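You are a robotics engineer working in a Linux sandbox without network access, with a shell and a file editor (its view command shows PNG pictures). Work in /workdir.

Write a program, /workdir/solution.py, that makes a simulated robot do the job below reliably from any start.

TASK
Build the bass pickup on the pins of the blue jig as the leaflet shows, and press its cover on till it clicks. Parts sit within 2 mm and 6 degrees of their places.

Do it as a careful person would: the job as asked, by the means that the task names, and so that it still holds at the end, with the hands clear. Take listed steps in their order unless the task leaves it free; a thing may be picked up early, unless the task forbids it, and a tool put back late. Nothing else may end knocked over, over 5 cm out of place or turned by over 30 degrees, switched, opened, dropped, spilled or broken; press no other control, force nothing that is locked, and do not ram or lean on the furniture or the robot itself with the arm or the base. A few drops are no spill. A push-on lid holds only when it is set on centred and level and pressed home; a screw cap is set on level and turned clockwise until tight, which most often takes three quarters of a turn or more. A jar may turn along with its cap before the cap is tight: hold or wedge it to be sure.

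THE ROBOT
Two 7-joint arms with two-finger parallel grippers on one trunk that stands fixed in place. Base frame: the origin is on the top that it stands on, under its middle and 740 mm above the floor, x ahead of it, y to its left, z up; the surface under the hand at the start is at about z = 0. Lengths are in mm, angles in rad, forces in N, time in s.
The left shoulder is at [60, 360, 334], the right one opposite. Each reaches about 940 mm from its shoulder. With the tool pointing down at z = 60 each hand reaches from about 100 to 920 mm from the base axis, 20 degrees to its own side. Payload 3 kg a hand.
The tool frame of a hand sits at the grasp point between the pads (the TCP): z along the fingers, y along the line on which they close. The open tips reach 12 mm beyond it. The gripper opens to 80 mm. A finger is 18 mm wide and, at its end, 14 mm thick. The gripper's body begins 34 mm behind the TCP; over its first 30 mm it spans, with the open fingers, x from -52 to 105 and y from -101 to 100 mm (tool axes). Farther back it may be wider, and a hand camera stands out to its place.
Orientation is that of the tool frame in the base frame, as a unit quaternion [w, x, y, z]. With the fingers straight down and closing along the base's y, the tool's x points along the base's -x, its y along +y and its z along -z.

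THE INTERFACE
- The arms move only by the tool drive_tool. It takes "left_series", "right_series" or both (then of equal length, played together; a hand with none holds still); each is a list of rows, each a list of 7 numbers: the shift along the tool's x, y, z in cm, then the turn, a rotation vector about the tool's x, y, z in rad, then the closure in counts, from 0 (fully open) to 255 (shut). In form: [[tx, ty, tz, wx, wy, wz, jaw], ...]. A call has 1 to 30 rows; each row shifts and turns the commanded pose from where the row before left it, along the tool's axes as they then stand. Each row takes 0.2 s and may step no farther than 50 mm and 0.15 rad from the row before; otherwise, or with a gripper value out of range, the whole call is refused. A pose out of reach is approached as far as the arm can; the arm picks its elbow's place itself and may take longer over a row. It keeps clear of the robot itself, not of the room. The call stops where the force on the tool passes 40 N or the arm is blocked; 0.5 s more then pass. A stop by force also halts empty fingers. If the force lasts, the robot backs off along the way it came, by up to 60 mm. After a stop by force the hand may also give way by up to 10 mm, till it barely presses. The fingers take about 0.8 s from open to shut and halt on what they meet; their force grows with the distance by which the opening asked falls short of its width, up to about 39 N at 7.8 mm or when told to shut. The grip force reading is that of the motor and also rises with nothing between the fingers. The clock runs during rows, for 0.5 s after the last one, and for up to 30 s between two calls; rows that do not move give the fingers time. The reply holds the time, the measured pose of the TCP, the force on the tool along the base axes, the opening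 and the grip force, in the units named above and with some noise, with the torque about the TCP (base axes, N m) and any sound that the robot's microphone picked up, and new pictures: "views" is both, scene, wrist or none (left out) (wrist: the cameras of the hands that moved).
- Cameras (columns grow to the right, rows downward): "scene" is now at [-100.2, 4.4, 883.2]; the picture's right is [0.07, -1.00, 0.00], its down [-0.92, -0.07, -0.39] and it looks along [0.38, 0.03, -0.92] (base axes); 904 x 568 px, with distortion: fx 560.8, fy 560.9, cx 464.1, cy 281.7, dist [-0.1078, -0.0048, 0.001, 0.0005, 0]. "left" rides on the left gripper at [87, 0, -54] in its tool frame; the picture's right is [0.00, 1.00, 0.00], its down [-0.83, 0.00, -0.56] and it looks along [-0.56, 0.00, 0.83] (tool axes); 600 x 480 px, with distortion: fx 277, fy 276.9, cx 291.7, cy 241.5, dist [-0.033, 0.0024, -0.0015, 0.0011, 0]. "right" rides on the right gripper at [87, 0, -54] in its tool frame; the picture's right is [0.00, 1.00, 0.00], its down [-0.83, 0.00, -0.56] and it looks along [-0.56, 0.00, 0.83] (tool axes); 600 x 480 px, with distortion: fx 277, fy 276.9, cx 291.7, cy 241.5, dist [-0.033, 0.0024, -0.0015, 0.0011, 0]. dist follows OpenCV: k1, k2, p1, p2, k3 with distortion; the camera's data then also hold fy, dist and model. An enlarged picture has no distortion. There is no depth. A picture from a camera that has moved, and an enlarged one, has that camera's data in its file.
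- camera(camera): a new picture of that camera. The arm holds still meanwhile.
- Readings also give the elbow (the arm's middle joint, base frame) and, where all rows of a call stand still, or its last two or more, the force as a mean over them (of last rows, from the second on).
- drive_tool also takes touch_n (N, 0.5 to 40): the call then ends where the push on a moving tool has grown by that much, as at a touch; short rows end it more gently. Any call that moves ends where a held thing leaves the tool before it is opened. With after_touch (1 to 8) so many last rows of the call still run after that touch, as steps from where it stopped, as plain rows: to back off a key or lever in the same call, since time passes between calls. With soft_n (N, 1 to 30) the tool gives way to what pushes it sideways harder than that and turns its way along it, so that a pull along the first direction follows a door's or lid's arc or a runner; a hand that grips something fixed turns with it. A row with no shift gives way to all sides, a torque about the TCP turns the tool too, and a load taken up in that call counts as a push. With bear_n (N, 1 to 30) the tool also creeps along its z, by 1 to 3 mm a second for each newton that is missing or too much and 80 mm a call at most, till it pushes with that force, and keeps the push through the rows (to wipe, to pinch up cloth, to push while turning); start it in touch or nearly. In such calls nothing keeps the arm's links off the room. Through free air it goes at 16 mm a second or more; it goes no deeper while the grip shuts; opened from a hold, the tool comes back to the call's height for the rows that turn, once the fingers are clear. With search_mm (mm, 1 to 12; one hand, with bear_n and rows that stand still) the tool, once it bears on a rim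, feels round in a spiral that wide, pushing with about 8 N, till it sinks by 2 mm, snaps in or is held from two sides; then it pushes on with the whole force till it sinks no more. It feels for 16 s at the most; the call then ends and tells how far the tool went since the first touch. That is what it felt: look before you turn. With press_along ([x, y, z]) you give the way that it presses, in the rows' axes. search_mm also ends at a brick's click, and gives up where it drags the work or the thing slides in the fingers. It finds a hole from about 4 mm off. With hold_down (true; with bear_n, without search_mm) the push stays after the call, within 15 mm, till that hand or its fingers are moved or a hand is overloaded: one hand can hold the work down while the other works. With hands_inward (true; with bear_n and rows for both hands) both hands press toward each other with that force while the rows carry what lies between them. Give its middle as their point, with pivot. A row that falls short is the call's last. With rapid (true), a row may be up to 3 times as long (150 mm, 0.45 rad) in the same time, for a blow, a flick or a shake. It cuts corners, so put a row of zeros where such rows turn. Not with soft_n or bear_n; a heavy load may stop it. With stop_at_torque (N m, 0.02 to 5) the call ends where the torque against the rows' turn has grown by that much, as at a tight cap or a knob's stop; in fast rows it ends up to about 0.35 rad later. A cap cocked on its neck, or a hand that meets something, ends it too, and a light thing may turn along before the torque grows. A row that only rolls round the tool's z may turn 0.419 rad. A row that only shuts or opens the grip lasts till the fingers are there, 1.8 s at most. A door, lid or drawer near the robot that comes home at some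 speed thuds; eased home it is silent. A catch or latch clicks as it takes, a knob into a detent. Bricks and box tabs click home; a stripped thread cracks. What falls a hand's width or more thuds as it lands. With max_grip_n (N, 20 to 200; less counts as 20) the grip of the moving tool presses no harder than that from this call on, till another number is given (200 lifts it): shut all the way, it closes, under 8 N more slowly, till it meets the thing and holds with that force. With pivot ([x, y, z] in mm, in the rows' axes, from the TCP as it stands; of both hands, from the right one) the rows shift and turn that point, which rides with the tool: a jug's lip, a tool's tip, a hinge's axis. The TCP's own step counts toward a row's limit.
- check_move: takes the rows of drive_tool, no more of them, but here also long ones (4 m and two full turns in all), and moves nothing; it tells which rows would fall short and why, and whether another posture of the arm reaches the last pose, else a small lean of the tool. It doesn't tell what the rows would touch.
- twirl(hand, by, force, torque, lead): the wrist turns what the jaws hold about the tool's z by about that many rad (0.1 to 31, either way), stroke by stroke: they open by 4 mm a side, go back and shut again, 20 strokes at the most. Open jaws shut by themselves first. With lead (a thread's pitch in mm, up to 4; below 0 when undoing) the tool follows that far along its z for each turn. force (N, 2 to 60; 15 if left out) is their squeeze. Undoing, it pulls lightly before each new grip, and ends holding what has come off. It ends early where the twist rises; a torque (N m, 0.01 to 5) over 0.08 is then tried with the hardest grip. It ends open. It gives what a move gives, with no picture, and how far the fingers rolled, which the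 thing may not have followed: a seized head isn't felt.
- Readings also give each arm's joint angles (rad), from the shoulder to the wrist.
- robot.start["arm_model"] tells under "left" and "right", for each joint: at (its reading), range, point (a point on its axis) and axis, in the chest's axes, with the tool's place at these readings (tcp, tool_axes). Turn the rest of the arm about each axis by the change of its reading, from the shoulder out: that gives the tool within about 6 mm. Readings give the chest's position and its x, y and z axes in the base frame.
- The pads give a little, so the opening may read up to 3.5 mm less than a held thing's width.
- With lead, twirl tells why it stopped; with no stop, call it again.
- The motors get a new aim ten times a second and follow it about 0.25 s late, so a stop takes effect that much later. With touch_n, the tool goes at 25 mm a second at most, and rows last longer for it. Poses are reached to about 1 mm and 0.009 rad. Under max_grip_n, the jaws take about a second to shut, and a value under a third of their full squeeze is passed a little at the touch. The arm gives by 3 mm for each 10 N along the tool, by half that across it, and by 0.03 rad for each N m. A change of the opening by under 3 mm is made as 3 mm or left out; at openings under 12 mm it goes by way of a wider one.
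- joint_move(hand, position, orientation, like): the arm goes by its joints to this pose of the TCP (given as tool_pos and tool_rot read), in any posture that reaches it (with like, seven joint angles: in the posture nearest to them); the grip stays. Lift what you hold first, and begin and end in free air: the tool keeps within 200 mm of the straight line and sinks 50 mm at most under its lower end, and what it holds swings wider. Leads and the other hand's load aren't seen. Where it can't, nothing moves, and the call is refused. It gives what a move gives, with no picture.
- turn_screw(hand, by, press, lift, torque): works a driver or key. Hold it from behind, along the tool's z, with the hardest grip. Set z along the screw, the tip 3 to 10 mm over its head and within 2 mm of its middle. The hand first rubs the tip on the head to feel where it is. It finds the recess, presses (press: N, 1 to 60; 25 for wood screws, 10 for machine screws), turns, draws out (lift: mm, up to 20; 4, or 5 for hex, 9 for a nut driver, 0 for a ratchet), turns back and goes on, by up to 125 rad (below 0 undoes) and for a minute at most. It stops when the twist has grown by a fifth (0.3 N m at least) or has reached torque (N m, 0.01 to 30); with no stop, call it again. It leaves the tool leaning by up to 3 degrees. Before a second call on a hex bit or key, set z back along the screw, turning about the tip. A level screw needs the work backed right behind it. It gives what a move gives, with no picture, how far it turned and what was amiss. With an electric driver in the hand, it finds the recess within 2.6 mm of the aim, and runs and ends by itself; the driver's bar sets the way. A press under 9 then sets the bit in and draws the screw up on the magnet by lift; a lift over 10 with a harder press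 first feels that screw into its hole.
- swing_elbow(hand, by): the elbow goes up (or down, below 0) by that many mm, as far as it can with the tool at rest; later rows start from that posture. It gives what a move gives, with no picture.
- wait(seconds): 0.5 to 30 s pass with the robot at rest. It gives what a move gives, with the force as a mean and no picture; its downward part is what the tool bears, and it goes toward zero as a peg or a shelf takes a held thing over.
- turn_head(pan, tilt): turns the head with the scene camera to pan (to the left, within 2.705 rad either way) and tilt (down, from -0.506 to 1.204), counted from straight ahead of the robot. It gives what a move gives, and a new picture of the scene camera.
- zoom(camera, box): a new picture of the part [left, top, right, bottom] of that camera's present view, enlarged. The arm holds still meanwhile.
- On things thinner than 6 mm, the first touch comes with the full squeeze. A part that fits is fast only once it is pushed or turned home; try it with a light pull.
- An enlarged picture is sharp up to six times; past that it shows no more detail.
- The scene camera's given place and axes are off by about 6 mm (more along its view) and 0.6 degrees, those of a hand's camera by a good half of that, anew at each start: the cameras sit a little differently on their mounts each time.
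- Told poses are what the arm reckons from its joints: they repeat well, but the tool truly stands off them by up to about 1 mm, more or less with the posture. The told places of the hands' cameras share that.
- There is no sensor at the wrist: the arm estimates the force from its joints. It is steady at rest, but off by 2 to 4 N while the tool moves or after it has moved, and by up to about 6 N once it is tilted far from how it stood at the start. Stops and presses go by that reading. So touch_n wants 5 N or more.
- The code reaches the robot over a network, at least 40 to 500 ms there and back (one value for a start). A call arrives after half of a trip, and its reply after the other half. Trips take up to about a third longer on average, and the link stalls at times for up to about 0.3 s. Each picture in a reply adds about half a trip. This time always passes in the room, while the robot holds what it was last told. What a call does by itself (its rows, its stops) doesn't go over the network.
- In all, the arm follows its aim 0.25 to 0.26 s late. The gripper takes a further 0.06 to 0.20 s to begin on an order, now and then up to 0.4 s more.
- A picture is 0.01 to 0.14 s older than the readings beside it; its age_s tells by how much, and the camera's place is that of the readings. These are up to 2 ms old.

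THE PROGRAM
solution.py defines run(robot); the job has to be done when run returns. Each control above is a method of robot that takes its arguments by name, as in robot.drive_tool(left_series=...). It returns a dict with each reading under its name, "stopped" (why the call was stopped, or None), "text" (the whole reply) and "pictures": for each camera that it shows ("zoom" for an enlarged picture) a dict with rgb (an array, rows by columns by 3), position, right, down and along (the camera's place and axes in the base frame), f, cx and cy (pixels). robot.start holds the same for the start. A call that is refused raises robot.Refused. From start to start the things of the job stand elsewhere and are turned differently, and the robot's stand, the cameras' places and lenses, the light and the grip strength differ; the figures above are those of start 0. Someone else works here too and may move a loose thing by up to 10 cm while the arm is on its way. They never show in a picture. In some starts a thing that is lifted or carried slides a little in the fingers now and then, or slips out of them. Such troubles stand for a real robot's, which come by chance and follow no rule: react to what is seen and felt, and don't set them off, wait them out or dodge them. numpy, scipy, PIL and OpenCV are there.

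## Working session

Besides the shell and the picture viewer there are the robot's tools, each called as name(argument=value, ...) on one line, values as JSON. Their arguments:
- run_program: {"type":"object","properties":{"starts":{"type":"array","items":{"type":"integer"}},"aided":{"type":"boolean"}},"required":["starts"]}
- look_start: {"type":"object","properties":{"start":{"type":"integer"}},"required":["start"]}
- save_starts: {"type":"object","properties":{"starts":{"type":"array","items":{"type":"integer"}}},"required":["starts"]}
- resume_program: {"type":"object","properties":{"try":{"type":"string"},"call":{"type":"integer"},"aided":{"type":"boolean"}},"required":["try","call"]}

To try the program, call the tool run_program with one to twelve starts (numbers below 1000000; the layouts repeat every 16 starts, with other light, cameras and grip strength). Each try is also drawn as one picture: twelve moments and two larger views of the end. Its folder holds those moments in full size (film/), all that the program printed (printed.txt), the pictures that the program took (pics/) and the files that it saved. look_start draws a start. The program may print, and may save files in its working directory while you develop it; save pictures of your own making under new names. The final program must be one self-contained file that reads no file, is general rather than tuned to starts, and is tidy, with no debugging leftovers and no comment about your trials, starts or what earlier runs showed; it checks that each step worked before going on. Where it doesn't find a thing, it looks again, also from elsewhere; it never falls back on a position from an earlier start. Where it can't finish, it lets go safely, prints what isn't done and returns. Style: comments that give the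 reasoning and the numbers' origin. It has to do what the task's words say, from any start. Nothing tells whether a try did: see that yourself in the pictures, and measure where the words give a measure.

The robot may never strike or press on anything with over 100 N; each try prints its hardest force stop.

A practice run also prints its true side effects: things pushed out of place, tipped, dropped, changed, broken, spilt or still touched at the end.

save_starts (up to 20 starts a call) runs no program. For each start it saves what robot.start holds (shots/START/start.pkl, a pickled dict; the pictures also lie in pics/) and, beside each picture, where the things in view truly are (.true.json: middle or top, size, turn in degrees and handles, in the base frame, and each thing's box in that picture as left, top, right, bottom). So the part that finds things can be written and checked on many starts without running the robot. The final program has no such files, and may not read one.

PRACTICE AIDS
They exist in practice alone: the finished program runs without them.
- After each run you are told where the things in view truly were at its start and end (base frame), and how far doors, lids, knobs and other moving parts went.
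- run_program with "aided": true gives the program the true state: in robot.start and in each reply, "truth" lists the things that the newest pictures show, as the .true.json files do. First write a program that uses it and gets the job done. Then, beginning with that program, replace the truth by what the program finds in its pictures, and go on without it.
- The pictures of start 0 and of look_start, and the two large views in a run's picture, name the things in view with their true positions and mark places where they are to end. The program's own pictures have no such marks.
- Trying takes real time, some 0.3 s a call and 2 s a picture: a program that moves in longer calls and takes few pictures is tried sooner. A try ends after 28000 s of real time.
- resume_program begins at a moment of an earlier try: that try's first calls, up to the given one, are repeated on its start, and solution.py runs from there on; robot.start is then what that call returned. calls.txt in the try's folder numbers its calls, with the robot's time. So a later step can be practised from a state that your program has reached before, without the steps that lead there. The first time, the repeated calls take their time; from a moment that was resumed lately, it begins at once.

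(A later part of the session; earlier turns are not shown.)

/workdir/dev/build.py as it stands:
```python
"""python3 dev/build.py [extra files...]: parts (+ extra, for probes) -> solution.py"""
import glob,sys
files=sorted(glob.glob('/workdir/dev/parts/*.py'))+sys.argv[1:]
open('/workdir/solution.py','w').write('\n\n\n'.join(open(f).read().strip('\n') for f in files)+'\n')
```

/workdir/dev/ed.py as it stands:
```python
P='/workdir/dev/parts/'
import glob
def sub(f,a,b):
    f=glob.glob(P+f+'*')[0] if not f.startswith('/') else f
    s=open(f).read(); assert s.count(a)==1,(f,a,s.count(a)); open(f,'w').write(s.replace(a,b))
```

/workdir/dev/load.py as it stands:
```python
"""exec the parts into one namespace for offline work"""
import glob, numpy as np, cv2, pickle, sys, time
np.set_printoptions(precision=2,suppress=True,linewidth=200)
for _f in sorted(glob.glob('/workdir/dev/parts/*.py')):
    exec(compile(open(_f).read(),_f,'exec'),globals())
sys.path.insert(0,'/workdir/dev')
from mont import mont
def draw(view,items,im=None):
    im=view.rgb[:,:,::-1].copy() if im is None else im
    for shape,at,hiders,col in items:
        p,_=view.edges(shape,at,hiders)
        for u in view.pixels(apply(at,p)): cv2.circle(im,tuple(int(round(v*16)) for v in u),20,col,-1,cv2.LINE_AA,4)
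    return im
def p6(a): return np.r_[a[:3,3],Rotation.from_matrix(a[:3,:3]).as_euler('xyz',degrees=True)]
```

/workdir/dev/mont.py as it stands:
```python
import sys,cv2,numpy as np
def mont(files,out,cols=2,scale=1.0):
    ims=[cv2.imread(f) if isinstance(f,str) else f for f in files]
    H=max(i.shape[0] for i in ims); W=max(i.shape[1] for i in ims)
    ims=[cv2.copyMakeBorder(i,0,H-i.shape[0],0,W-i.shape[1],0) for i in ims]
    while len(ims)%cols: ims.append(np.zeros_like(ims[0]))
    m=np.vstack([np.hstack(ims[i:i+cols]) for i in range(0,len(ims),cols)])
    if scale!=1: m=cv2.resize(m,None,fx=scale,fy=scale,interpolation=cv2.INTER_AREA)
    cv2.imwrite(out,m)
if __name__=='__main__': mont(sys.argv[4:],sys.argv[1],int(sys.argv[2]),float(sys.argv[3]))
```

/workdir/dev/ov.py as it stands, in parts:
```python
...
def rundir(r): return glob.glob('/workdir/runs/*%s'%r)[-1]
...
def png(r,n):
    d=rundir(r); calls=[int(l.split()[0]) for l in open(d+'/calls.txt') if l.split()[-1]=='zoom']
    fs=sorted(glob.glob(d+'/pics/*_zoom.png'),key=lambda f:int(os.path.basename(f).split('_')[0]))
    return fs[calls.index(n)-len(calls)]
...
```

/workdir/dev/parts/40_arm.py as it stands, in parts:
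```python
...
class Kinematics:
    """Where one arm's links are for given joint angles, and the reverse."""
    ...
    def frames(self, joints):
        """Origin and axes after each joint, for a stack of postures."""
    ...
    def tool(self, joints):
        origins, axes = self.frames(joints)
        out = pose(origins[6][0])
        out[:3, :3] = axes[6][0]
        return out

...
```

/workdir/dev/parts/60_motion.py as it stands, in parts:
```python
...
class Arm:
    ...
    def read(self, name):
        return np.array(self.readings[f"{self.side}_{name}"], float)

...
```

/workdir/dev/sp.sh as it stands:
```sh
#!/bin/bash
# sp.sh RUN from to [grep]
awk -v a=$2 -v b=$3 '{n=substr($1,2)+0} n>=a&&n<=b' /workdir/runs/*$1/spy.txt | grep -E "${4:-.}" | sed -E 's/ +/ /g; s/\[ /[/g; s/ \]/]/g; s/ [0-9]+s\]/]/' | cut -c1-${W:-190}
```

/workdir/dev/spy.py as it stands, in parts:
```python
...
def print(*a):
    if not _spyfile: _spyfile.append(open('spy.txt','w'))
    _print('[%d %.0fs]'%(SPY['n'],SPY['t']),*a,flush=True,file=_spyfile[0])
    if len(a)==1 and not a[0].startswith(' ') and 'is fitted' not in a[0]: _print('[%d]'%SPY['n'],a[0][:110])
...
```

```bash
cd /workdir; python3 dev/build.py; export OMP_NUM_THREADS=1; (python3 dev/s5.py 16 17 18 19 20 21 22 23 > /tmp/a.txt 2>&1 &  python3 dev/s5.py 24 25 26 27 28 29 30 31 > /tmp/b.txt 2>&1; wait); cat /tmp/a.txt /tmp/b.txt | grep -E "^[0-9]+ |<<|Error|Traceback" | cut -c1-110; grep -A14 -E "^(0|6) " /tmp/a.txt | grep "<pole" | cut -c1-130
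```

```text
0 13s bR1.2 sL0.8 sR0.7 
1 11s bR1.4 
2 10s bL1.7 sL0.8 sL0.8 mR0.9 cL0.8 cR1.0 pL0.7 pL0.7 pL1.0 pL0.9 pL1.6 pL2.9 pL0.9 
     <<no loose pole is in sight 0s>> cR0.9
3 16s bR1.4 sL0.8 sL0.8 mR0.9 cR1.0 cR0.9 pL0.9 pL0.7 pL0.9 pR0.8 
4 17s bL1.4 sL0.8 sL0.9 
5 12s bR1.2 sR0.7 
6 25s bL1.2 sR1.4 sR1.0 
7 11s bR1.3 sL0.8 
8 13s bR1.4 sR1.3 
9 15s bR1.4 sR0.8 
10 16s bR1.4 
11 12s bR1.3 sL1.1 sL0.9 
12 14s bL1.4 sR2.2 sR1.2 mL0.8 cL1.2 cL0.8 pR1.8 pL0.9 
     <<no loose pole is in sight 0s>> 
     <<no loose pole is in sight 0s>> 
     <<no loose pole is in sight 0s>> cL0.7
13 17s bL1.4 sL0.9 sL0.9 
14 9s bR1.3 sR0.7 sL0.8 mL1.8 cL0.8 cR0.8 pR0.7 pR0.7 pR1.5 pL0.8 pL0.9 pR0.7 pL3.3 pL0.9 cR0.8
15 14s bR1.4 
     <pole [  78. -246.]: carry right lean 60 cost 4.9 to [237.  -9.] tilt 0 2s> yaw -119 fix 342 near [(126, 'block'), (271, 'jig
     <pole [126. -32.]: carry left lean -28 cost 2.3 to [326.  92.] tilt 0 4s> yaw -95 fix 348 near [(119, 'jig'), (131, 'baseplat
     <pole [ 373. -219.] LYING: carry left lean 51 cost 4.3 to [326.  92.] tilt 6 0s> yaw 169 fix 97 near [(71, 'pole'), (73, 'pol
     <pole [ 127. -199.]: carry left lean -15 cost 1.5 to [336.  97.] tilt 0 3s> yaw 144 fix 399 near [(60, 'pole'), (83, 'cover')
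     <pole [ 282. -398.]: carry left lean -0 cost 4.4 to [310.  74.] tilt 0 3s> yaw -158 fix 238 near [(13, 'jig'), (24, 'baseplat
     <pole [ 149. -413.]: carry right lean 65 cost 4.9 to [310. -70.] tilt 0 3s> yaw -144 fix 371 near [(106, 'block'), (145, 'jig
     <pole [ 539. -664.]: carry right lean 45 cost 2.4 to [ 262. -118.] tilt 0 2s> yaw 141 fix 7 near [(235, 'jig'), (247, 'block'
```

```bash
cd /workdir; python3 dev/build.py dev/spy.py
```

```text
(no output)
```

run_program(starts=[64,70,76], aided=true)

```text
start 64: the program ran to its end; ended at 625 s after 450 calls; force stops 0; side effects: none; picture: runs/036_start64/film.png
truly, at the start (base frame, mm): brass baseplate middle [264.0, 72.0, 7.0], turned 60.0 degrees; ceramic bar magnet middle [493.0, -178.0, 4.0], turned -86.0 degrees; maple spacer middle [318.0, -162.0, 4.0], turned -101.0 degrees; wound coil middle [197.0, -49.0, 7.0], turned 169.0 degrees; maple spacer middle [438.0, -168.0, 4.0], turned -89.0 degrees; wound coil middle [317.0, 223.0, 7.0], turned -108.0 degrees; steel pole piece middle [236.0, -90.0, 12.0], turned 108.0 degrees; steel pole piece middle [416.0, -55.0, 12.0], turned 31.0 degrees; steel pole piece middle [78.0, -246.0, 12.0], turned -119.0 degrees; steel pole piece middle [432.0, -101.0, 12.0], turned -77.0 degrees; steel pole piece middle [103.0, -172.0, 12.0], turned 13.0 degrees; steel pole piece middle [354.0, -158.0, 12.0], turned -111.0 degrees; steel pole piece middle [294.0, -34.0, 12.0], turned 142.0 degrees; steel pole piece middle [427.0, -274.0, 12.0], turned -46.0 degrees; cream pickup cover middle [430.0, 185.0, 12.0], turned -66.0 degrees; bass pickup leaflet middle [623.0, -24.0, 133.0], turned -88.0 degrees
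truly, at the end (base frame, mm): brass baseplate middle [340.0, -7.0, 27.0], turned 90.0 degrees; ceramic bar magnet middle [341.0, -7.0, 26.0], turned -90.0 degrees; wound coil middle [353.0, -7.0, 37.0], turned 90.0 degrees; maple spacer middle [319.0, -7.0, 26.0], turned -90.0 degrees; wound coil middle [328.0, -7.0, 37.0], turned -90.0 degrees; steel pole piece middle [353.0, 21.0, 37.0], turned 133.0 degrees; steel pole piece middle [353.0, -17.0, 37.0], turned -61.0 degrees; steel pole piece middle [328.0, 22.0, 37.0], turned -59.0 degrees; steel pole piece middle [353.0, 3.0, 37.0], turned -136.0 degrees; steel pole piece middle [328.0, -16.0, 37.0], turned 14.0 degrees; steel pole piece middle [328.0, -36.0, 37.0], turned -44.0 degrees; steel pole piece middle [353.0, -36.0, 37.0], turned -127.0 degrees; steel pole piece middle [328.0, 3.0, 37.0], turned 20.0 degrees; cream pickup cover middle [340.0, -7.0, 34.0], turned -90.0 degrees; ukulele neck leaflet middle [627.0, 448.0, 133.0], turned -90.0 degrees
[444] the pickup is built and its cover has clicked

start 70: the program ran to its end; ended at 1374 s after 848 calls; force stops 1, the hardest at 40 N; side effects: none; picture: runs/036_start70/film.png
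truly, at the start (base frame, mm): brass baseplate middle [384.0, -269.0, 7.0], turned 97.0 degrees; ceramic bar magnet middle [159.0, -475.0, 4.0], turned 180.0 degrees; maple spacer middle [338.0, -562.0, 4.0], turned -81.0 degrees; wound coil middle [246.0, -198.0, 7.0], turned 74.0 degrees; maple spacer middle [405.0, -602.0, 4.0], turned -120.0 degrees; wound coil middle [460.0, -435.0, 7.0], turned -6.0 degrees; steel pole piece middle [217.0, -733.0, 12.0], turned 131.0 degrees; steel pole piece middle [462.0, -392.0, 12.0], turned -20.0 degrees; steel pole piece middle [491.0, -522.0, 12.0], turned -156.0 degrees; steel pole piece middle [216.0, -697.0, 12.0], turned 124.0 degrees; steel pole piece middle [149.0, -413.0, 12.0], turned -144.0 degrees; steel pole piece middle [539.0, -664.0, 12.0], turned 141.0 degrees; steel pole piece middle [282.0, -398.0, 12.0], turned -158.0 degrees; steel pole piece middle [239.0, -434.0, 12.0], turned -170.0 degrees; cream pickup cover middle [476.0, -203.0, 12.0], turned -91.0 degrees; ukulele neck leaflet middle [627.0, 48.0, 133.0], turned -90.0 degrees
truly, at the end (base frame, mm): brass baseplate middle [341.0, -407.0, 27.0], turned 90.0 degrees; ceramic bar magnet middle [340.0, -407.0, 26.0], turned -90.0 degrees; maple spacer middle [362.0, -407.0, 26.0], turned -90.0 degrees; wound coil middle [326.0, -406.0, 39.0], turned 85.0 degrees; maple spacer middle [320.0, -406.0, 26.0], turned 90.0 degrees; wound coil middle [353.0, -407.0, 37.0], turned -91.0 degrees; steel pole piece middle [352.0, -416.0, 37.0], turned -75.0 degrees; steel pole piece middle [353.0, -378.0, 37.0], turned 105.0 degrees; steel pole piece middle [261.0, -636.0, 26.0], turned 164.0 degrees; steel pole piece middle [326.0, -416.0, 42.0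], turned 73.0 degrees; steel pole piece middle [324.0, -435.0, 42.0], turned 160.0 degrees; steel pole piece middle [353.0, -435.0, 37.0], turned -75.0 degrees; steel pole piece middle [353.0, -397.0, 37.0], turned -45.0 degrees; cream pickup cover middle [476.0, -203.0, 12.0], turned -91.0 degrees; bass pickup leaflet middle [625.0, -403.0, 133.0], turned -88.0 degrees; polish spray middle [575.0, 428.0, 51.0], turned -90.0 degrees
[404] fitting the pole: the arm was stopped on its way: stopped (right hand): the force on the tool passed its limit
[439] fitting the pole: the pole slipped out of the fingers
[490] fitting the pole: the fingers closed to 9.2 mm, which is not the pole
[612] fitting the pole: the pole does not go in
solution.py:1864: UserWarning: Gimbal lock detected. Setting third angle to zero since it is not possible to uniquely determine all angles.
  at,sup=_fit(shape,guess,doubt,views,hiders,reach); _rec(shape,guess,at,sup,views,hiders,doubt); return at,sup
[632] fitting the pole: the pole is not where it was seen
[681] fitting the pole: the pole does not sit at its place
[769] fitting the pole: the pole does not sit at its place
[825] fitting the pole: no grip fits the pole
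[840] not done: DEV no grip fits the pole, and the steps after it

start 76: the program ran to its end; ended at 918 s after 593 calls; force stops 4, the hardest at 51 N; side effects: none; picture: runs/036_start76/film.png
truly, at the start (base frame, mm): brass baseplate middle [221.0, -189.0, 7.0], turned 3.0 degrees; ceramic bar magnet middle [402.0, -206.0, 4.0], turned 84.0 degrees; maple spacer middle [347.0, -447.0, 4.0], turned -72.0 degrees; wound coil middle [318.0, -79.0, 7.0], turned -75.0 degrees; maple spacer middle [416.0, -462.0, 4.0], turned -101.0 degrees; wound coil middle [255.0, -278.0, 7.0], turned 43.0 degrees; steel pole piece middle [455.0, -326.0, 12.0], turned 6.0 degrees; steel pole piece middle [386.0, -394.0, 12.0], turned 114.0 degrees; steel pole piece middle [426.0, -169.0, 5.0], turned -96.0 degrees; steel pole piece middle [334.0, -515.0, 12.0], turned -111.0 degrees; cream pickup cover middle [423.0, -69.0, 12.0], turned 132.0 degrees; ukulele neck leaflet middle [627.0, 148.0, 133.0], turned -90.0 degrees; bass pickup leaflet middle [633.0, -360.0, 133.0], turned -89.0 degrees; pole block middle [252.0, -492.0, 7.0], turned -90.0 degrees
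truly, at the end (base frame, mm): brass baseplate middle [340.0, -308.0, 27.0], turned 90.0 degrees; wound coil middle [329.0, -308.0, 37.0], turned -90.0 degrees; wound coil middle [353.0, -308.0, 37.0], turned 90.0 degrees; steel pole piece middle [328.0, -317.0, 37.0], turned -130.0 degrees; steel pole piece middle [353.0, -317.0, 37.0], turned -62.0 degrees; steel pole piece middle [353.0, -336.0, 37.0], turned 73.0 degrees; steel pole piece middle [329.0, -279.0, 37.0], turned -85.0 degrees; steel pole piece middle [329.0, -298.0, 37.0], turned -83.0 degrees; steel pole piece middle [354.0, -299.0, 37.0], turned 136.0 degrees; steel pole piece middle [329.0, -337.0, 37.0], turned -163.0 degrees; steel pole piece middle [353.0, -279.0, 37.0], turned 169.0 degrees; cream pickup cover middle [340.0, -308.0, 34.0], turned -90.0 degrees; bass pickup leaflet middle [633.0, -360.0, 133.0], turned -89.0 degrees; wax tin middle [490.0, 443.0, 20.0], turned -90.0 degrees; lemon oil middle [575.0, 438.0, 38.0], turned -90.0 degrees; ukulele neck leaflet middle [627.0, 148.0, 133.0], turned -90.0 degrees
[121] fitting the spacer: the arm was stopped on its way: stopped (right hand): the force on the tool passed its lim
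[122] fitting the spacer: the hand is caught
[125] fitting the spacer: the arm was stopped on its way: stopped in row 3 (right hand): the force on the tool passe
[586] the pickup is built and its cover has clicked
```

```bash
cd /workdir; W=210 dev/sp.sh 036_start70 385 500 "PLAN|joint_move|drive_tool|fitting|SLIP|FIND|FALLEN|took|REFUSED|check " | head -50; echo; W=260 dev/sp.sh 036_start76 108 135 "PLAN|joint_move|drive|fitting|SLIP|FIND|took|REFUSED|check " | head -24
```

```text
[390] check right hand would fall short: row 1 (row 1: the arm would meet the robot's body; short by 189.0 mm and 2.356 rad; another posture of the arm reaches the last pose)
[391] check right hand would fall short: row 1 (row 1: the arm would meet the robot's body; short by 197.0 mm and 2.356 rad; another posture of the arm reaches the last pose)
[391] PLAN pole [148. -414.] carry right lean 65 yaw -31 open 17.4 cost 5.0 to [316. -64.] q [-0.54 0.27 0. 2.84 0. 1.17 0.] 2.8s
[398] PLAN pole [148. -413.] carry right lean 65 yaw -31 open 17.4 cost 4.5 to [316. -64.] q [-0.54 0.27 -0. 2.84 0. 1.17 -0.] 2.7s
[402] took pole w 8.2 hold [-23.63 -0.43 15.56 132.04 50.83 125.25]
[403] drive_tool right right hand out of reach, approached as far as the arm can: row 3 (row 3: the arm would meet the robot's body; short by 11.0 mm and 0.0 rad) F [2.8, 1.2, 3.4] w 8.2
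[404] joint_move right stopped (right hand): the force on the tool passed its limit at 40 N (the readings are from after the stop); the commanded pose is now the measured one F [-7.7, -2.0, 2.6] w 8.2
[404] fitting the pole: the arm was stopped on its way: stopped (right hand): the force on the tool passed its limit at 40 N (the readings are from after the stop); the commanded pose is now the measured one
[421] FIND {'block': 1, 'cover': 1, 'pole': 4} -> co(476,-200|96) po(312,-59|87) po(542,-668|69) 1.8s
[421] PLAN pole [215. -697.] seat right lean -0 yaw -68 open 17.4 cost 1.1 to [327. -437.] q [-1.14 0.14 0. 2.8 0. 0.2 0.04] 1.7s
[427] PLAN pole [215. -697.] seat right lean -0 yaw -68 open 17.4 cost 0.6 to [327. -437.] q [-1.14 0.14 -0. 2.8 0. 0.2 0.04] 1.6s
[433] took pole w 8.4 hold [0.34 0.44 28.74 -179.9 0.07 112.27]
[437] joint_move right stopped (right hand): the held thing left the tool; the commanded pose is now the measured one F [1.6, -0.2, 2.5] w 0.0
[439] SLIP at [269.9, -633.5, 51.3] [('steel pole piece', [261.0, -636.0, 26.0], 164.0, 0), ('pole block', [252.0, -592.0, 7.0], -90.0, 0)]
[439] fitting the pole: the pole slipped out of the fingers
[448] FIND {'block': 1, 'cover': 1, 'pole': 4} -> co(476,-200|95) po(312,-59|86) po(542,-668|68) 2.0s
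[461] FIND {'pole': 1} -> 0.5s
[474] FIND {'pole': 1} -> 0.1s
[477] FIND {'pole': 1} -> 0.2s
[480] FIND {'pole': 1} -> 0.1s
[480] FALLEN pole (array([347.44, -318.53, 7.63, 175.61, 89.25, -5.67]), np.float64(0.7507952013004858)) 2.0s
[480] PLAN pole [335. -318.] LYING carry left lean -0 yaw -91 open 30.3 cost 2.4 to [310. 90.] q [1.2 0.92 -0.02 1.38 0. 0.83 -0.4] 2.5s
[485] PLAN pole [339. -320.] LYING carry left lean -0 yaw -90 open 30.3 cost 1.7 to [310. 90.] q [1.17 0.94 0.01 1.35 -0. 0.86 -0.4] 2.5s
[490] fitting the pole: the fingers closed to 9.2 mm, which is not the pole
[500] FIND {'block': 1, 'cover': 1, 'pole': 5} -> co(476,-200|96) po(312,-59|88) po(542,-668|69) 1.8s

[111] drive {'touch_n': 8} off [0.28 0.16 0.09 -0.05 -0.03 -0.07] F [-0.8 0.1 -1.1] T [-0.09 -0.05 -0.04] z 15.0
[112] took spacer w 5.5 hold [-0.27 -0.18 15.51 -179.95 0.03 0.07]
[114] REFUSED joint_move it found no way there; nothing moved right [0.41 0.01 -0.45 2.76 0.82 -0.07 0.81] [1.35 -0.17 -1.16 2.72 1.61 -0.31 0.15]
[116] REFUSED joint_move it found no way there; nothing moved right [0.18 -0.09 -0.01 2.81 1.32 -0.16 0.5] [2.13 -0.36 -1.72 2.68 2.39 -0.53 -0.49]
[121] joint_move right stopped (right hand): the force on the tool passed its limit at 40 N (the readings are from after the stop); the commanded pose is now the measured one F [4.8, -6.9, 3.6] w 5.5
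[121] fitting the spacer: the arm was stopped on its way: stopped (right hand): the force on the tool passed its limit at 40 N (the readings are from after the stop); the commanded pose is now the measured one
[122] drive_tool right stopped in row 1 (right hand): the force on the tool passed its limit at 40 N (the readings are from after the stop); the commanded pose is now the measured one F [0.9, -0.3, -1.3] w 5.5
[122] fitting the spacer: the hand is caught
[123] drive_tool right right hand out of reach, approached as far as the arm can: row 3 (row 3: joint 4 at its end (1 is at the shoulder); short by 10.0 mm and 0.0 rad) F [0.7, 1.4, 0.1] w 5.5
[123] REFUSED joint_move it found no way there; nothing moved right [1.85 0.22 -1.15 3.03 1.39 0.73 0.93] [1.44 -0.06 -0.57 3.01 0.69 0.62 0.99]
[125] drive_tool right stopped in row 3 (right hand): the force on the tool passed its limit at 51 N (the readings are from after the stop); the commanded pose is now the measured one F [-2.0, 1.1, -0.9] w 5.5
[125] fitting the spacer: the arm was stopped on its way: stopped in row 3 (right hand): the force on the tool passed its limit at 51 N (the readings are from after the stop); the commanded pose is now the measured one
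[126] drive_tool right right hand out of reach, approached as far as the arm can: row 4 (row 4: joint 4 at its end (1 is at the shoulder); short by 9.0 mm and 0.0 rad) F [-1.0, -0.2, -1.3] w 5.5
[132] drive {'touch_n': 8} off [-0.28 0.34 -0.39 0.05 -0.19 -0.04] F [0.3 0. -0.9] T [0.03 0.05 0.07] z 15.2
```

View /workdir/runs/036_start70/film.png

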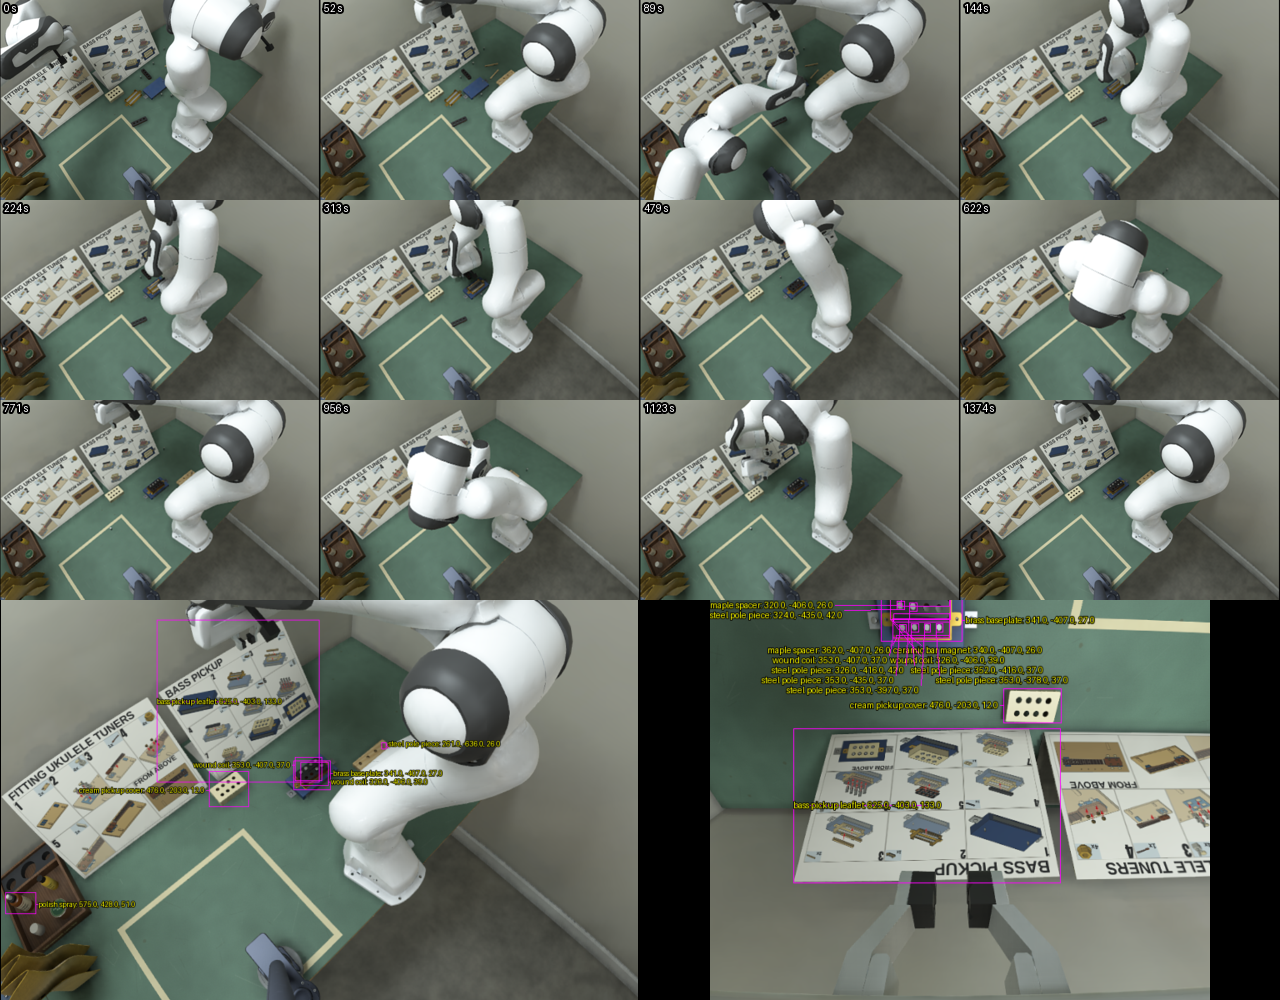

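```bash
cd /workdir; W=170 dev/sp.sh 036_start70 480 640 "PLAN|drive|fitting|SLIP|FIND|FALLEN|took|REFUSED|check_hold|check_base|examine|SEAT" | head -80
```

```text
[480] FIND {'pole': 1} -> 0.1s
[480] FALLEN pole (array([347.44, -318.53, 7.63, 175.61, 89.25, -5.67]), np.float64(0.7507952013004858)) 2.0s
[480] PLAN pole [335. -318.] LYING carry left lean -0 yaw -91 open 30.3 cost 2.4 to [310. 90.] q [1.2 0.92 -0.02 1.38 0. 0.83 -0.4] 2.5s
[485] fit examine pole pic 485 sup 0.58 d [-0.05 0.24 -0.06 -1.08 -1.13 0.03] at [351.49 -319.77 7.68 12.96 89.61 -167.23]
[485] fit examine pole pic 485 sup 0.54 d [-0. 0.82 0.25 0.23 1.13 -0.06] at [351.62 -318.98 7.7 -176.6 88.87 6.69]
[485] PLAN pole [339. -320.] LYING carry left lean -0 yaw -90 open 30.3 cost 1.7 to [310. 90.] q [1.17 0.94 0.01 1.35 -0. 0.86 -0.4] 2.5s
[488] drive {'touch_n': 8} off [-0.29 -0.36 0.26 -0.22 0.09 -0.11] F [-0.9 -1.5 -0.2] T [0.18 -0.14 -0.03] z 17.8
[490] fitting the pole: the fingers closed to 9.2 mm, which is not the pole
[500] FIND {'block': 1, 'cover': 1, 'pole': 5} -> co(476,-200|96) po(312,-59|88) po(542,-668|69) 1.8s
[512] FIND {'pole': 2} -> 0.5s
[525] FIND {'pole': 2} -> 0.1s
[528] FIND {'pole': 2} -> 0.2s
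[531] FIND {'pole': 2} -> 0.1s
[531] FALLEN pole (array([322.97, -492.41, 9.7 , -3.67, 89.31, -2.1]), np.float64(0.6676024515660918)) 2.0s
[531] PLAN pole [335. -492.] LYING carry right lean 51 yaw -88 open 31.9 cost 3.5 to [280. -112.] q [-0.95 0.32 0.18 2.57 0.62 1.05 0.24] 1.2s
[535] fit examine pole pic 535 sup 0.47 d [1.22 0.05 0.3 2.01 5.34 -0.01] at [327.27 -493.34 8.49 -178.53 85.35 -178.96]
[535] fit examine pole pic 535 sup 0.41 d [0.6 0.72 -0.57 2.56 10.32 0.04] at [326.95 -493.28 9.1 -178.95 79.68 -179.94]
[535] PLAN pole [542. -668.] carry right lean 45 yaw -112 open 17.4 cost 1.9 to [292. -112.] q [-0.8 0.68 0.04 1.85 0.78 1.12 0.64] 1.8s
[539] fit examine pole pic 539 sup 0.85 d [0.5 0.59 0.81 0.04 -0.04 0.] at [537.8 -663.78 0.86 0.07 -0.06 -0.]
[539] fit examine pole pic 539 sup 0.85 d [0.46 0.61 0.82 0.04 -0.04 0.] at [537.79 -663.79 0.82 0.04 -0.04 -0.]
[539] PLAN pole [538. -664.] carry right lean 45 yaw -112 open 17.4 cost 1.6 to [292. -112.] q [-0.84 0.67 0.08 1.88 0.77 1.1 0.64] 2.0s
[544] drive {'touch_n': 8} off [0.3 -0.1 -0.45 -0.11 0.05 -0.19] F [-0.1 -0.7 5.4] T [-0.31 0.13 0.01] z 24.2
[545] took pole w 8.4 hold [-13.41 0.01 19.52 137.13 -15.22 74.48]
[552] drive {'touch_n': 8} off [1.38 -1.15 -0.91 0.11 0.16 -0.2] F [2.4 -0.7 2.] T [-0.08 0.26 -0.23] z 24.2
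[554] PLAN pole [292. -113.] seat right lean -0 yaw 21 open 17.4 cost 1.3 to [327. -437.] q [0.82 0.08 -0. 2.9 0. 0.16 0.44] 1.7s
[558] fit examine pole pic 558 sup 0.87 d [-0.39 -0.37 0.35 -0.04 -0.02 -0.] at [292.04 -113.51 0.35 -0.04 -0.02 0.]
[558] fit examine pole pic 558 sup 0.87 d [-0.39 -0.37 0.35 -0.04 -0.02 -0.] at [292.04 -113.51 0.35 -0.04 -0.02 0.]
[559] fit examine pole pic 559 sup 0.97 d [-1.07 -0.65 0.5 -0.02 -0. -0.] at [314.99 -64.43 0.5 -0.06 0.02 -0.]
[559] PLAN pole [292. -114.] seat right lean -0 yaw 21 open 17.4 cost 1.1 to [327. -437.] q [0.82 0.08 -0. 2.9 0. 0.16 0.44] 1.8s
[564] drive {'touch_n': 8} off [0.03 0.56 -0.05 0.23 0.04 0.04] F [0.8 -0.9 1.8] T [0.08 0.18 0.] z 29.4
[565] took pole w 8.2 hold [-0.06 -0.45 29.05 -179.82 -0.02 -158.8]
[573] fit check_hold pole pic 573 sup 0.92 d [-0.64 0.24 0.22 -0.02 -0.21 0.] at [326.94 -437. 74.57 0.32 -0.44 -110.98]
[574] fit check_base coil pic 574 sup 0.82 d [0.75 0.57 2.48 0.09 0.19 -1.55] at [324.76 -407.17 32.01 0.09 0.19 88.82]
[575] drive {'touch_n': 12} off [-0.35 0.08 -0.27 0.24 -0.12 -0.08] F [1.8 -0.1 1.6] T [0.11 0.37 0.06] z 78.2
[576] drive {'touch_n': 12} off [-0.7 0.16 -3.17 0.32 -0.04 -0.08] F [0.8 0. 10.3] T [0.18 0.24 -0.07] z 67.6
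[578] fit check_hold pole pic 578 sup 0.92 d [-0.08 -0.08 0.11 -0.09 -0.12 0.] at [323.9 -434.94 76.18 -0.26 -0.43 -112.43]
[579] fit check_base coil pic 579 sup 0.80 d [0.5 0.23 0.97 0.1 0.11 -0.61] at [324.54 -406.66 32.98 0.1 0.11 88.22]
[580] drive {'touch_n': 12} off [0.34 0.71 -0.24 -0.13 0.21 -0.2] F [1.9 -0.1 1.] T [0.16 0.16 0.06] z 79.0
[581] drive {'touch_n': 12} off [-0.02 1.13 -2.84 0.04 0.21 -0.2] F [1.4 1.4 10.] T [0.07 0.3 0.03] z 68.1
[583] fit check_hold pole pic 583 sup 0.90 d [-0.05 -0.03 0.03 -0.04 -0.01 -0.] at [323.46 -435.09 77.11 -0.14 0.03 -112.96]
[584] fit check_base coil pic 584 sup 0.80 d [-0. 0.02 0.33 0.09 0.14 -1.19] at [324.52 -406.66 33.31 0.09 0.14 87.03]
[585] drive {'touch_n': 12} off [0.15 0.31 -0.53 -0.16 0.01 0.07] F [1.4 -1.1 1.8] T [0.08 0.23 -0.05] z 79.6
[586] drive {'touch_n': 12} off [-0.54 -0.43 -2.53 -0.08 0.09 0.07] F [1.1 -0.3 5.7] T [0.3 0.07 0.05] z 68.1
[588] fit check_hold pole pic 588 sup 0.91 d [-0.01 0. 0.01 -0.01 -0.03 0.] at [322.18 -434.48 77.62 0.1 -0.08 -114.34]
[589] fit check_base coil pic 589 sup 0.75 d [-0.27 0.41 0.18 0.08 0.14 -0.84] at [324.1 -405.91 33.49 0.07 0.14 86.19]
[590] drive {'touch_n': 12} off [-0.14 -0.22 -0.26 -0.13 -0.01 -0.2] F [1. -1.7 1.9] T [0.2 0.11 0.02] z 79.5
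[591] drive {'touch_n': 12} off [0.06 0.14 -2.56 -0.04 0.06 -0.2] F [0.8 1. 6.4] T [0.02 0.23 0.06] z 68.3
[593] fit check_hold pole pic 593 sup 0.92 d [0. -0. -0.01 -0.01 0. -0.] at [322.08 -435.5 77.81 0.1 -0.13 -114.9]
[594] fit check_base coil pic 594 sup 0.83 d [-0.07 -0.07 -0.43 0.1 0.26 -0.86] at [324.16 -406.99 33.06 0.1 0.26 85.33]
[595] drive {'touch_n': 12} off [-0.28 0.01 -0.92 -0.13 0.28 -0.09] F [1.9 0.2 2.4] T [0.11 0.26 0.] z 79.8
[596] drive {'touch_n': 12} off [-0.44 0.21 -2.42 -0.13 0.28 -0.09] F [1.3 1. 9.3] T [0.1 0.26 0.13] z 67.8
[598] fit check_hold pole pic 598 sup 0.90 d [-0.04 -0.02 0.02 -0. 0. -0.] at [321.18 -434.82 77.23 0.05 -0.05 -115.89]
[599] fit check_base coil pic 599 sup 0.82 d [0.22 0.3 0.19 0.09 0.25 -0.66] at [323.87 -406.74 33.25 0.09 0.25 84.66]
[600] drive {'touch_n': 12} off [0.1 0.21 -1.16 -0.13 0.11 0.22] F [1.3 -1.8 1.2] T [0.22 0.11 0.03] z 80.2
[601] drive {'touch_n': 12} off [-0.37 -0.33 -2.26 -0.13 0.11 0.22] F [0.9 0.1 5.7] T [0.19 0.23 0.05] z 67.8
[603] fit check_hold pole pic 603 sup 0.92 d [-0. -0. 0. -0.01 -0.01 -0.] at [321.48 -435.73 78.14 0.03 -0.1 -116.85]
[604] fit check_base coil pic 604 sup 0.83 d [-0.08 -0.02 0.48 0.09 0.29 -0.47] at [323.89 -406.82 33.73 0.09 0.29 84.19]
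[605] drive {'touch_n': 12} off [-0.1 0.11 -0.87 -0.11 0.14 0.15] F [1.4 -0.5 2.4] T [0.09 0.21 0.] z 80.4
[606] drive {'touch_n': 12} off [-0.11 0.02 -2.37 -0.11 0.14 0.15] F [1.5 0.1 5.6] T [0.07 0.32 -0.03] z 68.4
[608] fit check_hold pole pic 608 sup 0.91 d [-0.02 -0.01 0.01 -0.01 0.01 -0.] at [320.98 -434.13 78.04 0.03 -0.13 -117.31]
[609] fit check_base coil pic 609 sup 0.81 d [0.81 0.3 1.57 0.07 -0.08 -0.43] at [323.67 -404.99 35.3 0.07 -0.08 83.76]
[610] drive {'touch_n': 12} off [-0.04 -0.24 -0.89 -0.08 -0.05 0.21] F [2.9 0.4 1.1] T [-0.05 0.46 0.12] z 81.8
[611] drive {'touch_n': 12} off [-0.15 -0.27 -1.79 -0.09 -0.22 0.21] F [1. -0.8 3.3] T [0.15 0.19 -0.07] z 69.2
[612] fitting the pole: the pole does not go in
[618] drive_tool right stopped in row 13 (right hand): TOUCH's line, as far along as the tool got F [0.5, -0.6, 3.3] w 8.0
[618] drive {'touch_n': 8} off [0.48 0.27 -1.44 -0.24 0.13 0.13] F [0.5 -0.6 3.3] T [0.03 0.12 0.04] z 29.4
[628] FIND {'block': 1, 'cover': 1, 'pole': 3} -> co(476,-200|96) poL(372,-443|100) po(312,-59|86) poL(337,-319|73) 1.5s
[628] PLAN pole [372. -443.] LYING drag right lean -0 yaw 0 open 0.0 cost 1.5 to [384. -445.] q [-0.25 0.08 -0. 2.89 0. 0.17 -0.25] 1.3s
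[632] fit examine pole pic 632 sup 0.00 d [0. 0. 0. -0. 0. 0.] at [383.74 -444.93 4.71 -2.15 90. 169.32]
[632] fit examine pole pic 632 sup 0.00 d [-0. 0. 0. -0. 0. 0.] at [383.74 -444.93 4.7 -171.47 90. 0.]
[632] fit examine pole pic 632 sup 0.00 d [0. 0. 0. -0. 0. 0.] at [383.74 -444.93 4.71 -2.15 90. 169.32]
[632] fit examine pole pic 632 sup 0.00 d [-0. 0. 0. -0. 0. 0.] at [383.74 -444.93 4.7 -171.47 90. 0.]
[632] fitting the pole: the pole is not where it was seen
[640] FIND {'block': 1, 'cover': 1, 'pole': 4} -> co(476,-200|95) poL(372,-443|100) po(313,-59|87) poL(337,-319|76) po(264,-108|83) 1.4s
[640] PLAN pole [264. -108.] seat right lean -0 yaw 111 open 17.4 cost 2.0 to [321. -433.] q [0.89 0.06 0. 2.94 0. 0.14 -1.05] 1.7s
```

```bash
cd /workdir; cat dev/ov.py | head -30; ls runs/036_start70/pics | sed -n '1,3p;200,206p'; sed -n '398,408p' runs/036_start70/calls.txt | cut -c1-420; W=200 dev/sp.sh 036_start70 355 421 "SEAT|check_seat|joint_move|drive_tool|REFUSED"
```

```text
"""python3 dev/ov.py RUN out.png cols scale picnumbers... : overlays of the logged fits"""
exec(open('/workdir/dev/load.py').read())
import os
SH={s.name:s for s in COUNTS}; SH['fingers']=OpenFingers()
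def rundir(r): return glob.glob('/workdir/runs/*%s'%r)[-1]
def fits(r): return pickle.load(open(rundir(r)+'/log.pkl','rb'))
def png(r,n):
    d=rundir(r); calls=[int(l.split()[0]) for l in open(d+'/calls.txt') if l.split()[-1]=='zoom']
    fs=sorted(glob.glob(d+'/pics/*_zoom.png'),key=lambda f:int(os.path.basename(f).split('_')[0]))
    return fs[calls.index(n)-len(calls)]
def view_of(r,e):
    rgb=cv2.imread(png(r,e['n']))[:,:,::-1]
    v=View(dict(rgb=rgb,f=e['f'],cx=e['c'][0],cy=e['c'][1]),e['pose']); v.tool=e['tool']; return v
if __name__=='__main__':
    r,out,cols,scale=sys.argv[1:5]; L=fits(r); fs=[]
    for n in map(int,sys.argv[5:]):
        es=[e for e in L if e['n']==abs(n)]
        im=cv2.imread(png(r,abs(n)))
        if n>0:
            for e in {e['shape']+str(e['guess'][:2,3].round(-1)):e for e in es}.values(): im=draw(view_of(r,e),[(SH[e['shape']],e['at'],e['hiders'],(0,0,255))],im)
        cv2.putText(im,'%d %s'%(abs(n),' '.join('%s %.2f'%(e['shape'],e['sup']) for e in es)),(5,20),0,.6,(0,255,255),2)
        f='/tmp/ov%d.png'%len(fs); cv2.imwrite(f,im); fs.append(f)
    os.system('python3 /workdir/dev/mont.py %s %s %s %s'%(out,cols,scale,' '.join(fs)))
000_left.json
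000_left.png
000_right.json
509_zoom.png
510_zoom.json
510_zoom.png
511_zoom.json
511_zoom.png
512_zoom.json
512_zoom.png
398 661.0 s check_move
399 662.8 s drive_tool
400 663.0 s check_move
401 665.5 s drive_tool
402 666.9 s drive_tool
403 668.2 s drive_tool
404 670.0 s joint_move
405 671.6 s drive_tool
406 673.6 s joint_move
407 675.8 s joint_move
408 677.7 s joint_move
[362] fit check_seat pole pic 362 sup 0.84 d [-0.19 -0.06 0.6 0.7 -0.66 0.] at [351.15 -399.01 25.24 1.07 -0.69 90.02]
[362] SEAT pole True [-0.19 -0.06 0.6 0.7 -0.66 0.]
[389] fit check_seat pole pic 389 sup 0.98 d [-0.08 -0.06 0.53 0.49 -0.39 -0.] at [350.88 -380.01 25.2 0.85 -0.36 90.19]
[389] SEAT pole True [-0.08 -0.06 0.53 0.49 -0.39 -0.]
[403] drive_tool right right hand out of reach, approached as far as the arm can: row 3 (row 3: the arm would meet the robot's body; short by 11.0 mm and 0.0 rad) F [2.8, 1.2, 3.4] w 8.2
[404] joint_move right stopped (right hand): the force on the tool passed its limit at 40 N (the readings are from after the stop); the commanded pose is now the measured one F [-7.7, -2.0, 2.6] w 8.2
```

```bash
cd /workdir; grep -n zoom runs/036_start70/calls.txt | awk '{print $1}' | cut -d: -f2 | awk '$1>380 && $1<450' | tr '\n' ' '; python3 dev/ov.py 036_start70 pics/m.png 3 0.7 -388 -395 -417 -574 -444 -496; python3 - <<'E'
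exec(open('/workdir/dev/load.py').read())
import pickle
st=pickle.load(open(sorted(glob.glob('/workdir/shots/*/start.pkl'))[0],'rb'))
K=Kinematics('right',st)
q=np.array([-0.54,0.27,0,2.84,0,1.17,0])
print(K.tool(q).round(2)); 
o,a=K.frames(q); print([x[0].round() for x in o])
E
```

```text
388 389 396 417 418 419 420 421 426 427 444 445 446 447 448 [[  -0.36    0.51   -0.78  152.04]
 [   0.22    0.86    0.47 -415.17]
 [   0.91    0.     -0.42   68.7 ]
 [   0.      0.      0.      1.  ]]
[array([  60., -360.,  334.]), array([  60., -360.,  334.]), array([  60., -360.,  334.]), array([ 200., -444.,  617.]), array([ 282., -493.,  235.]), array([ 282., -493.,  235.]), array([ 152., -415.,   69.])]Traceback (most recent call last):
  File "/workdir/dev/ov.py", line 18, in <module>
    im=cv2.imread(png(r,abs(n)))
                  ~~~^^^^^^^^^^
  File "/workdir/dev/ov.py", line 10, in png
    return fs[calls.index(n)-len(calls)]
              ~~~~~~~~~~~^^^
ValueError: 395 is not in list
```

View /workdir/pics/m.png

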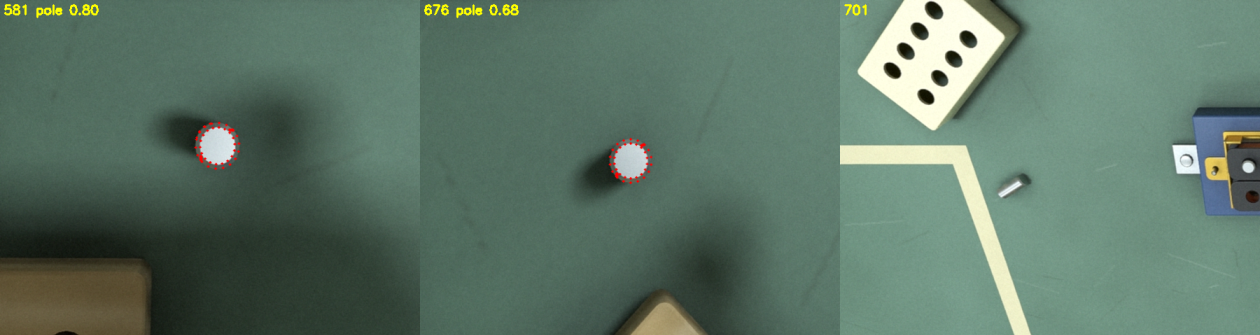

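```bash
cd /workdir; python3 dev/ov.py 036_start70 pics/m.png 3 0.7 -388 -396 -574 -485 -535 -459 2>&1 | tail -1
```

```text
ValueError: 459 is not in list
```

View /workdir/pics/m.png

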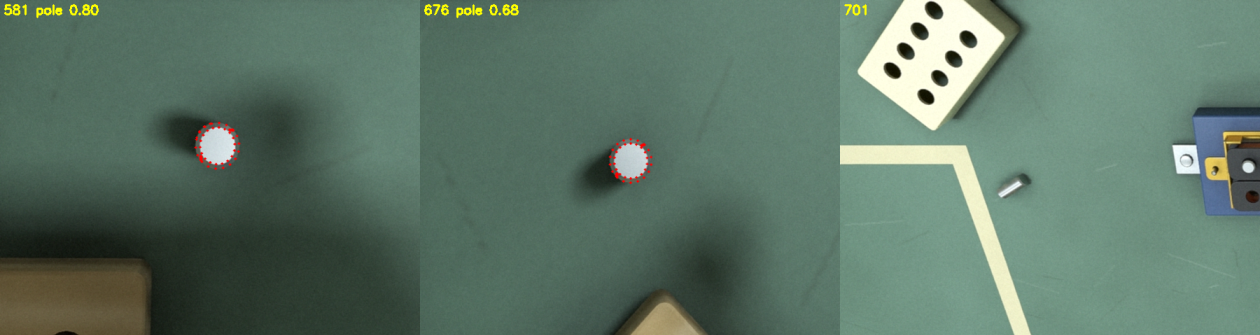

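```bash
cd /workdir; python3 - <<'E'
exec(open('/workdir/dev/ed.py').read())
sub('/workdir/dev/ov.py',"return fs[calls.index(n)-len(calls)]","return fs[calls.index(min(calls,key=lambda c:abs(c-n)))-len(calls)]")
E
python3 dev/ov.py 036_start70 pics/m.png 3 0.7 -388 -417 -574 -485 -535 -456 2>&1 | tail -1; grep zoom runs/036_start70/calls.txt | awk '$1>448 && $1<482{print $1}' | tr '\n' ' '
```

```text
453 454 455 456 457 458 466 467 468 469 470 471 475 476 477 478 479 480 
```

View /workdir/pics/m.png

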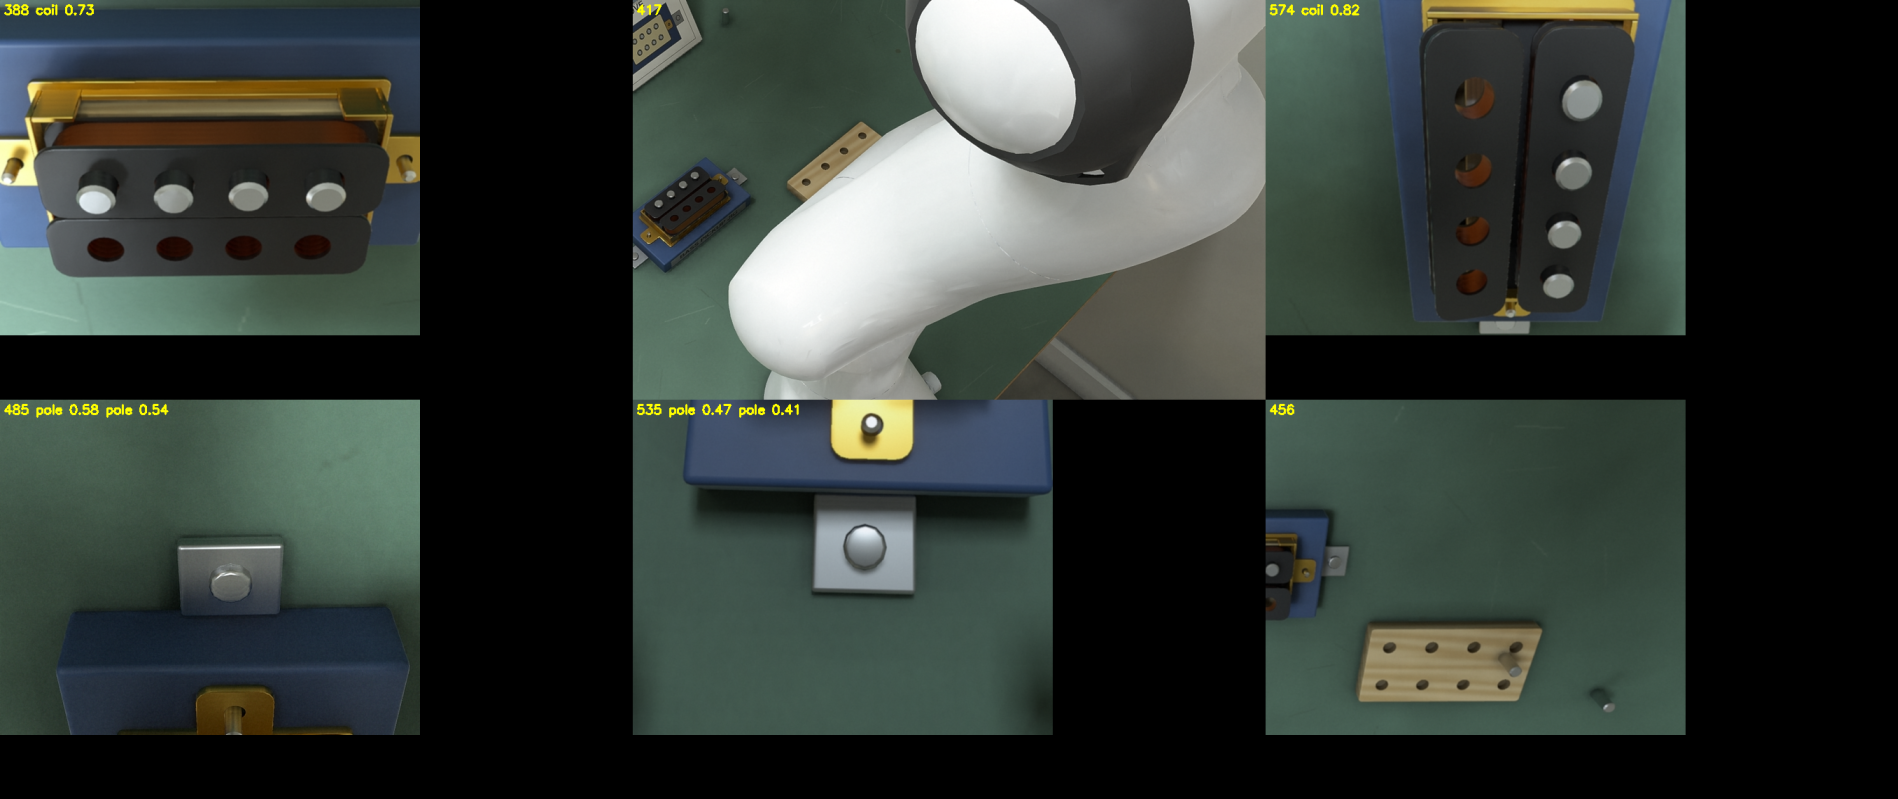

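```bash
cd /workdir; python3 - <<'E'
import sys; sys.argv=['x']; __name__='y'
exec(open('/workdir/dev/ov.py').read())
r='036_start70'
calls=[int(l.split()[0]) for l in open(rundir(r)+'/calls.txt') if l.split()[-1]=='zoom']
print([c for c in calls if 480<c<575])
ims=[]
for n in (417,444,496):
    im=cv2.imread(png(r,n)); print(im.shape)
    ims.append(cv2.resize(im[215:395,0:180],None,fx=3,fy=3,interpolation=cv2.INTER_CUBIC))
cv2.imwrite('pics/m.png',np.hstack(ims))
E
```

```text
[485, 496, 497, 498, 499, 500, 504, 505, 506, 507, 508, 509, 517, 518, 519, 520, 521, 522, 526, 527, 528, 529, 530, 531, 535, 539, 558, 559, 573, 574]
(571, 904, 3)
(571, 904, 3)
(571, 904, 3)
```

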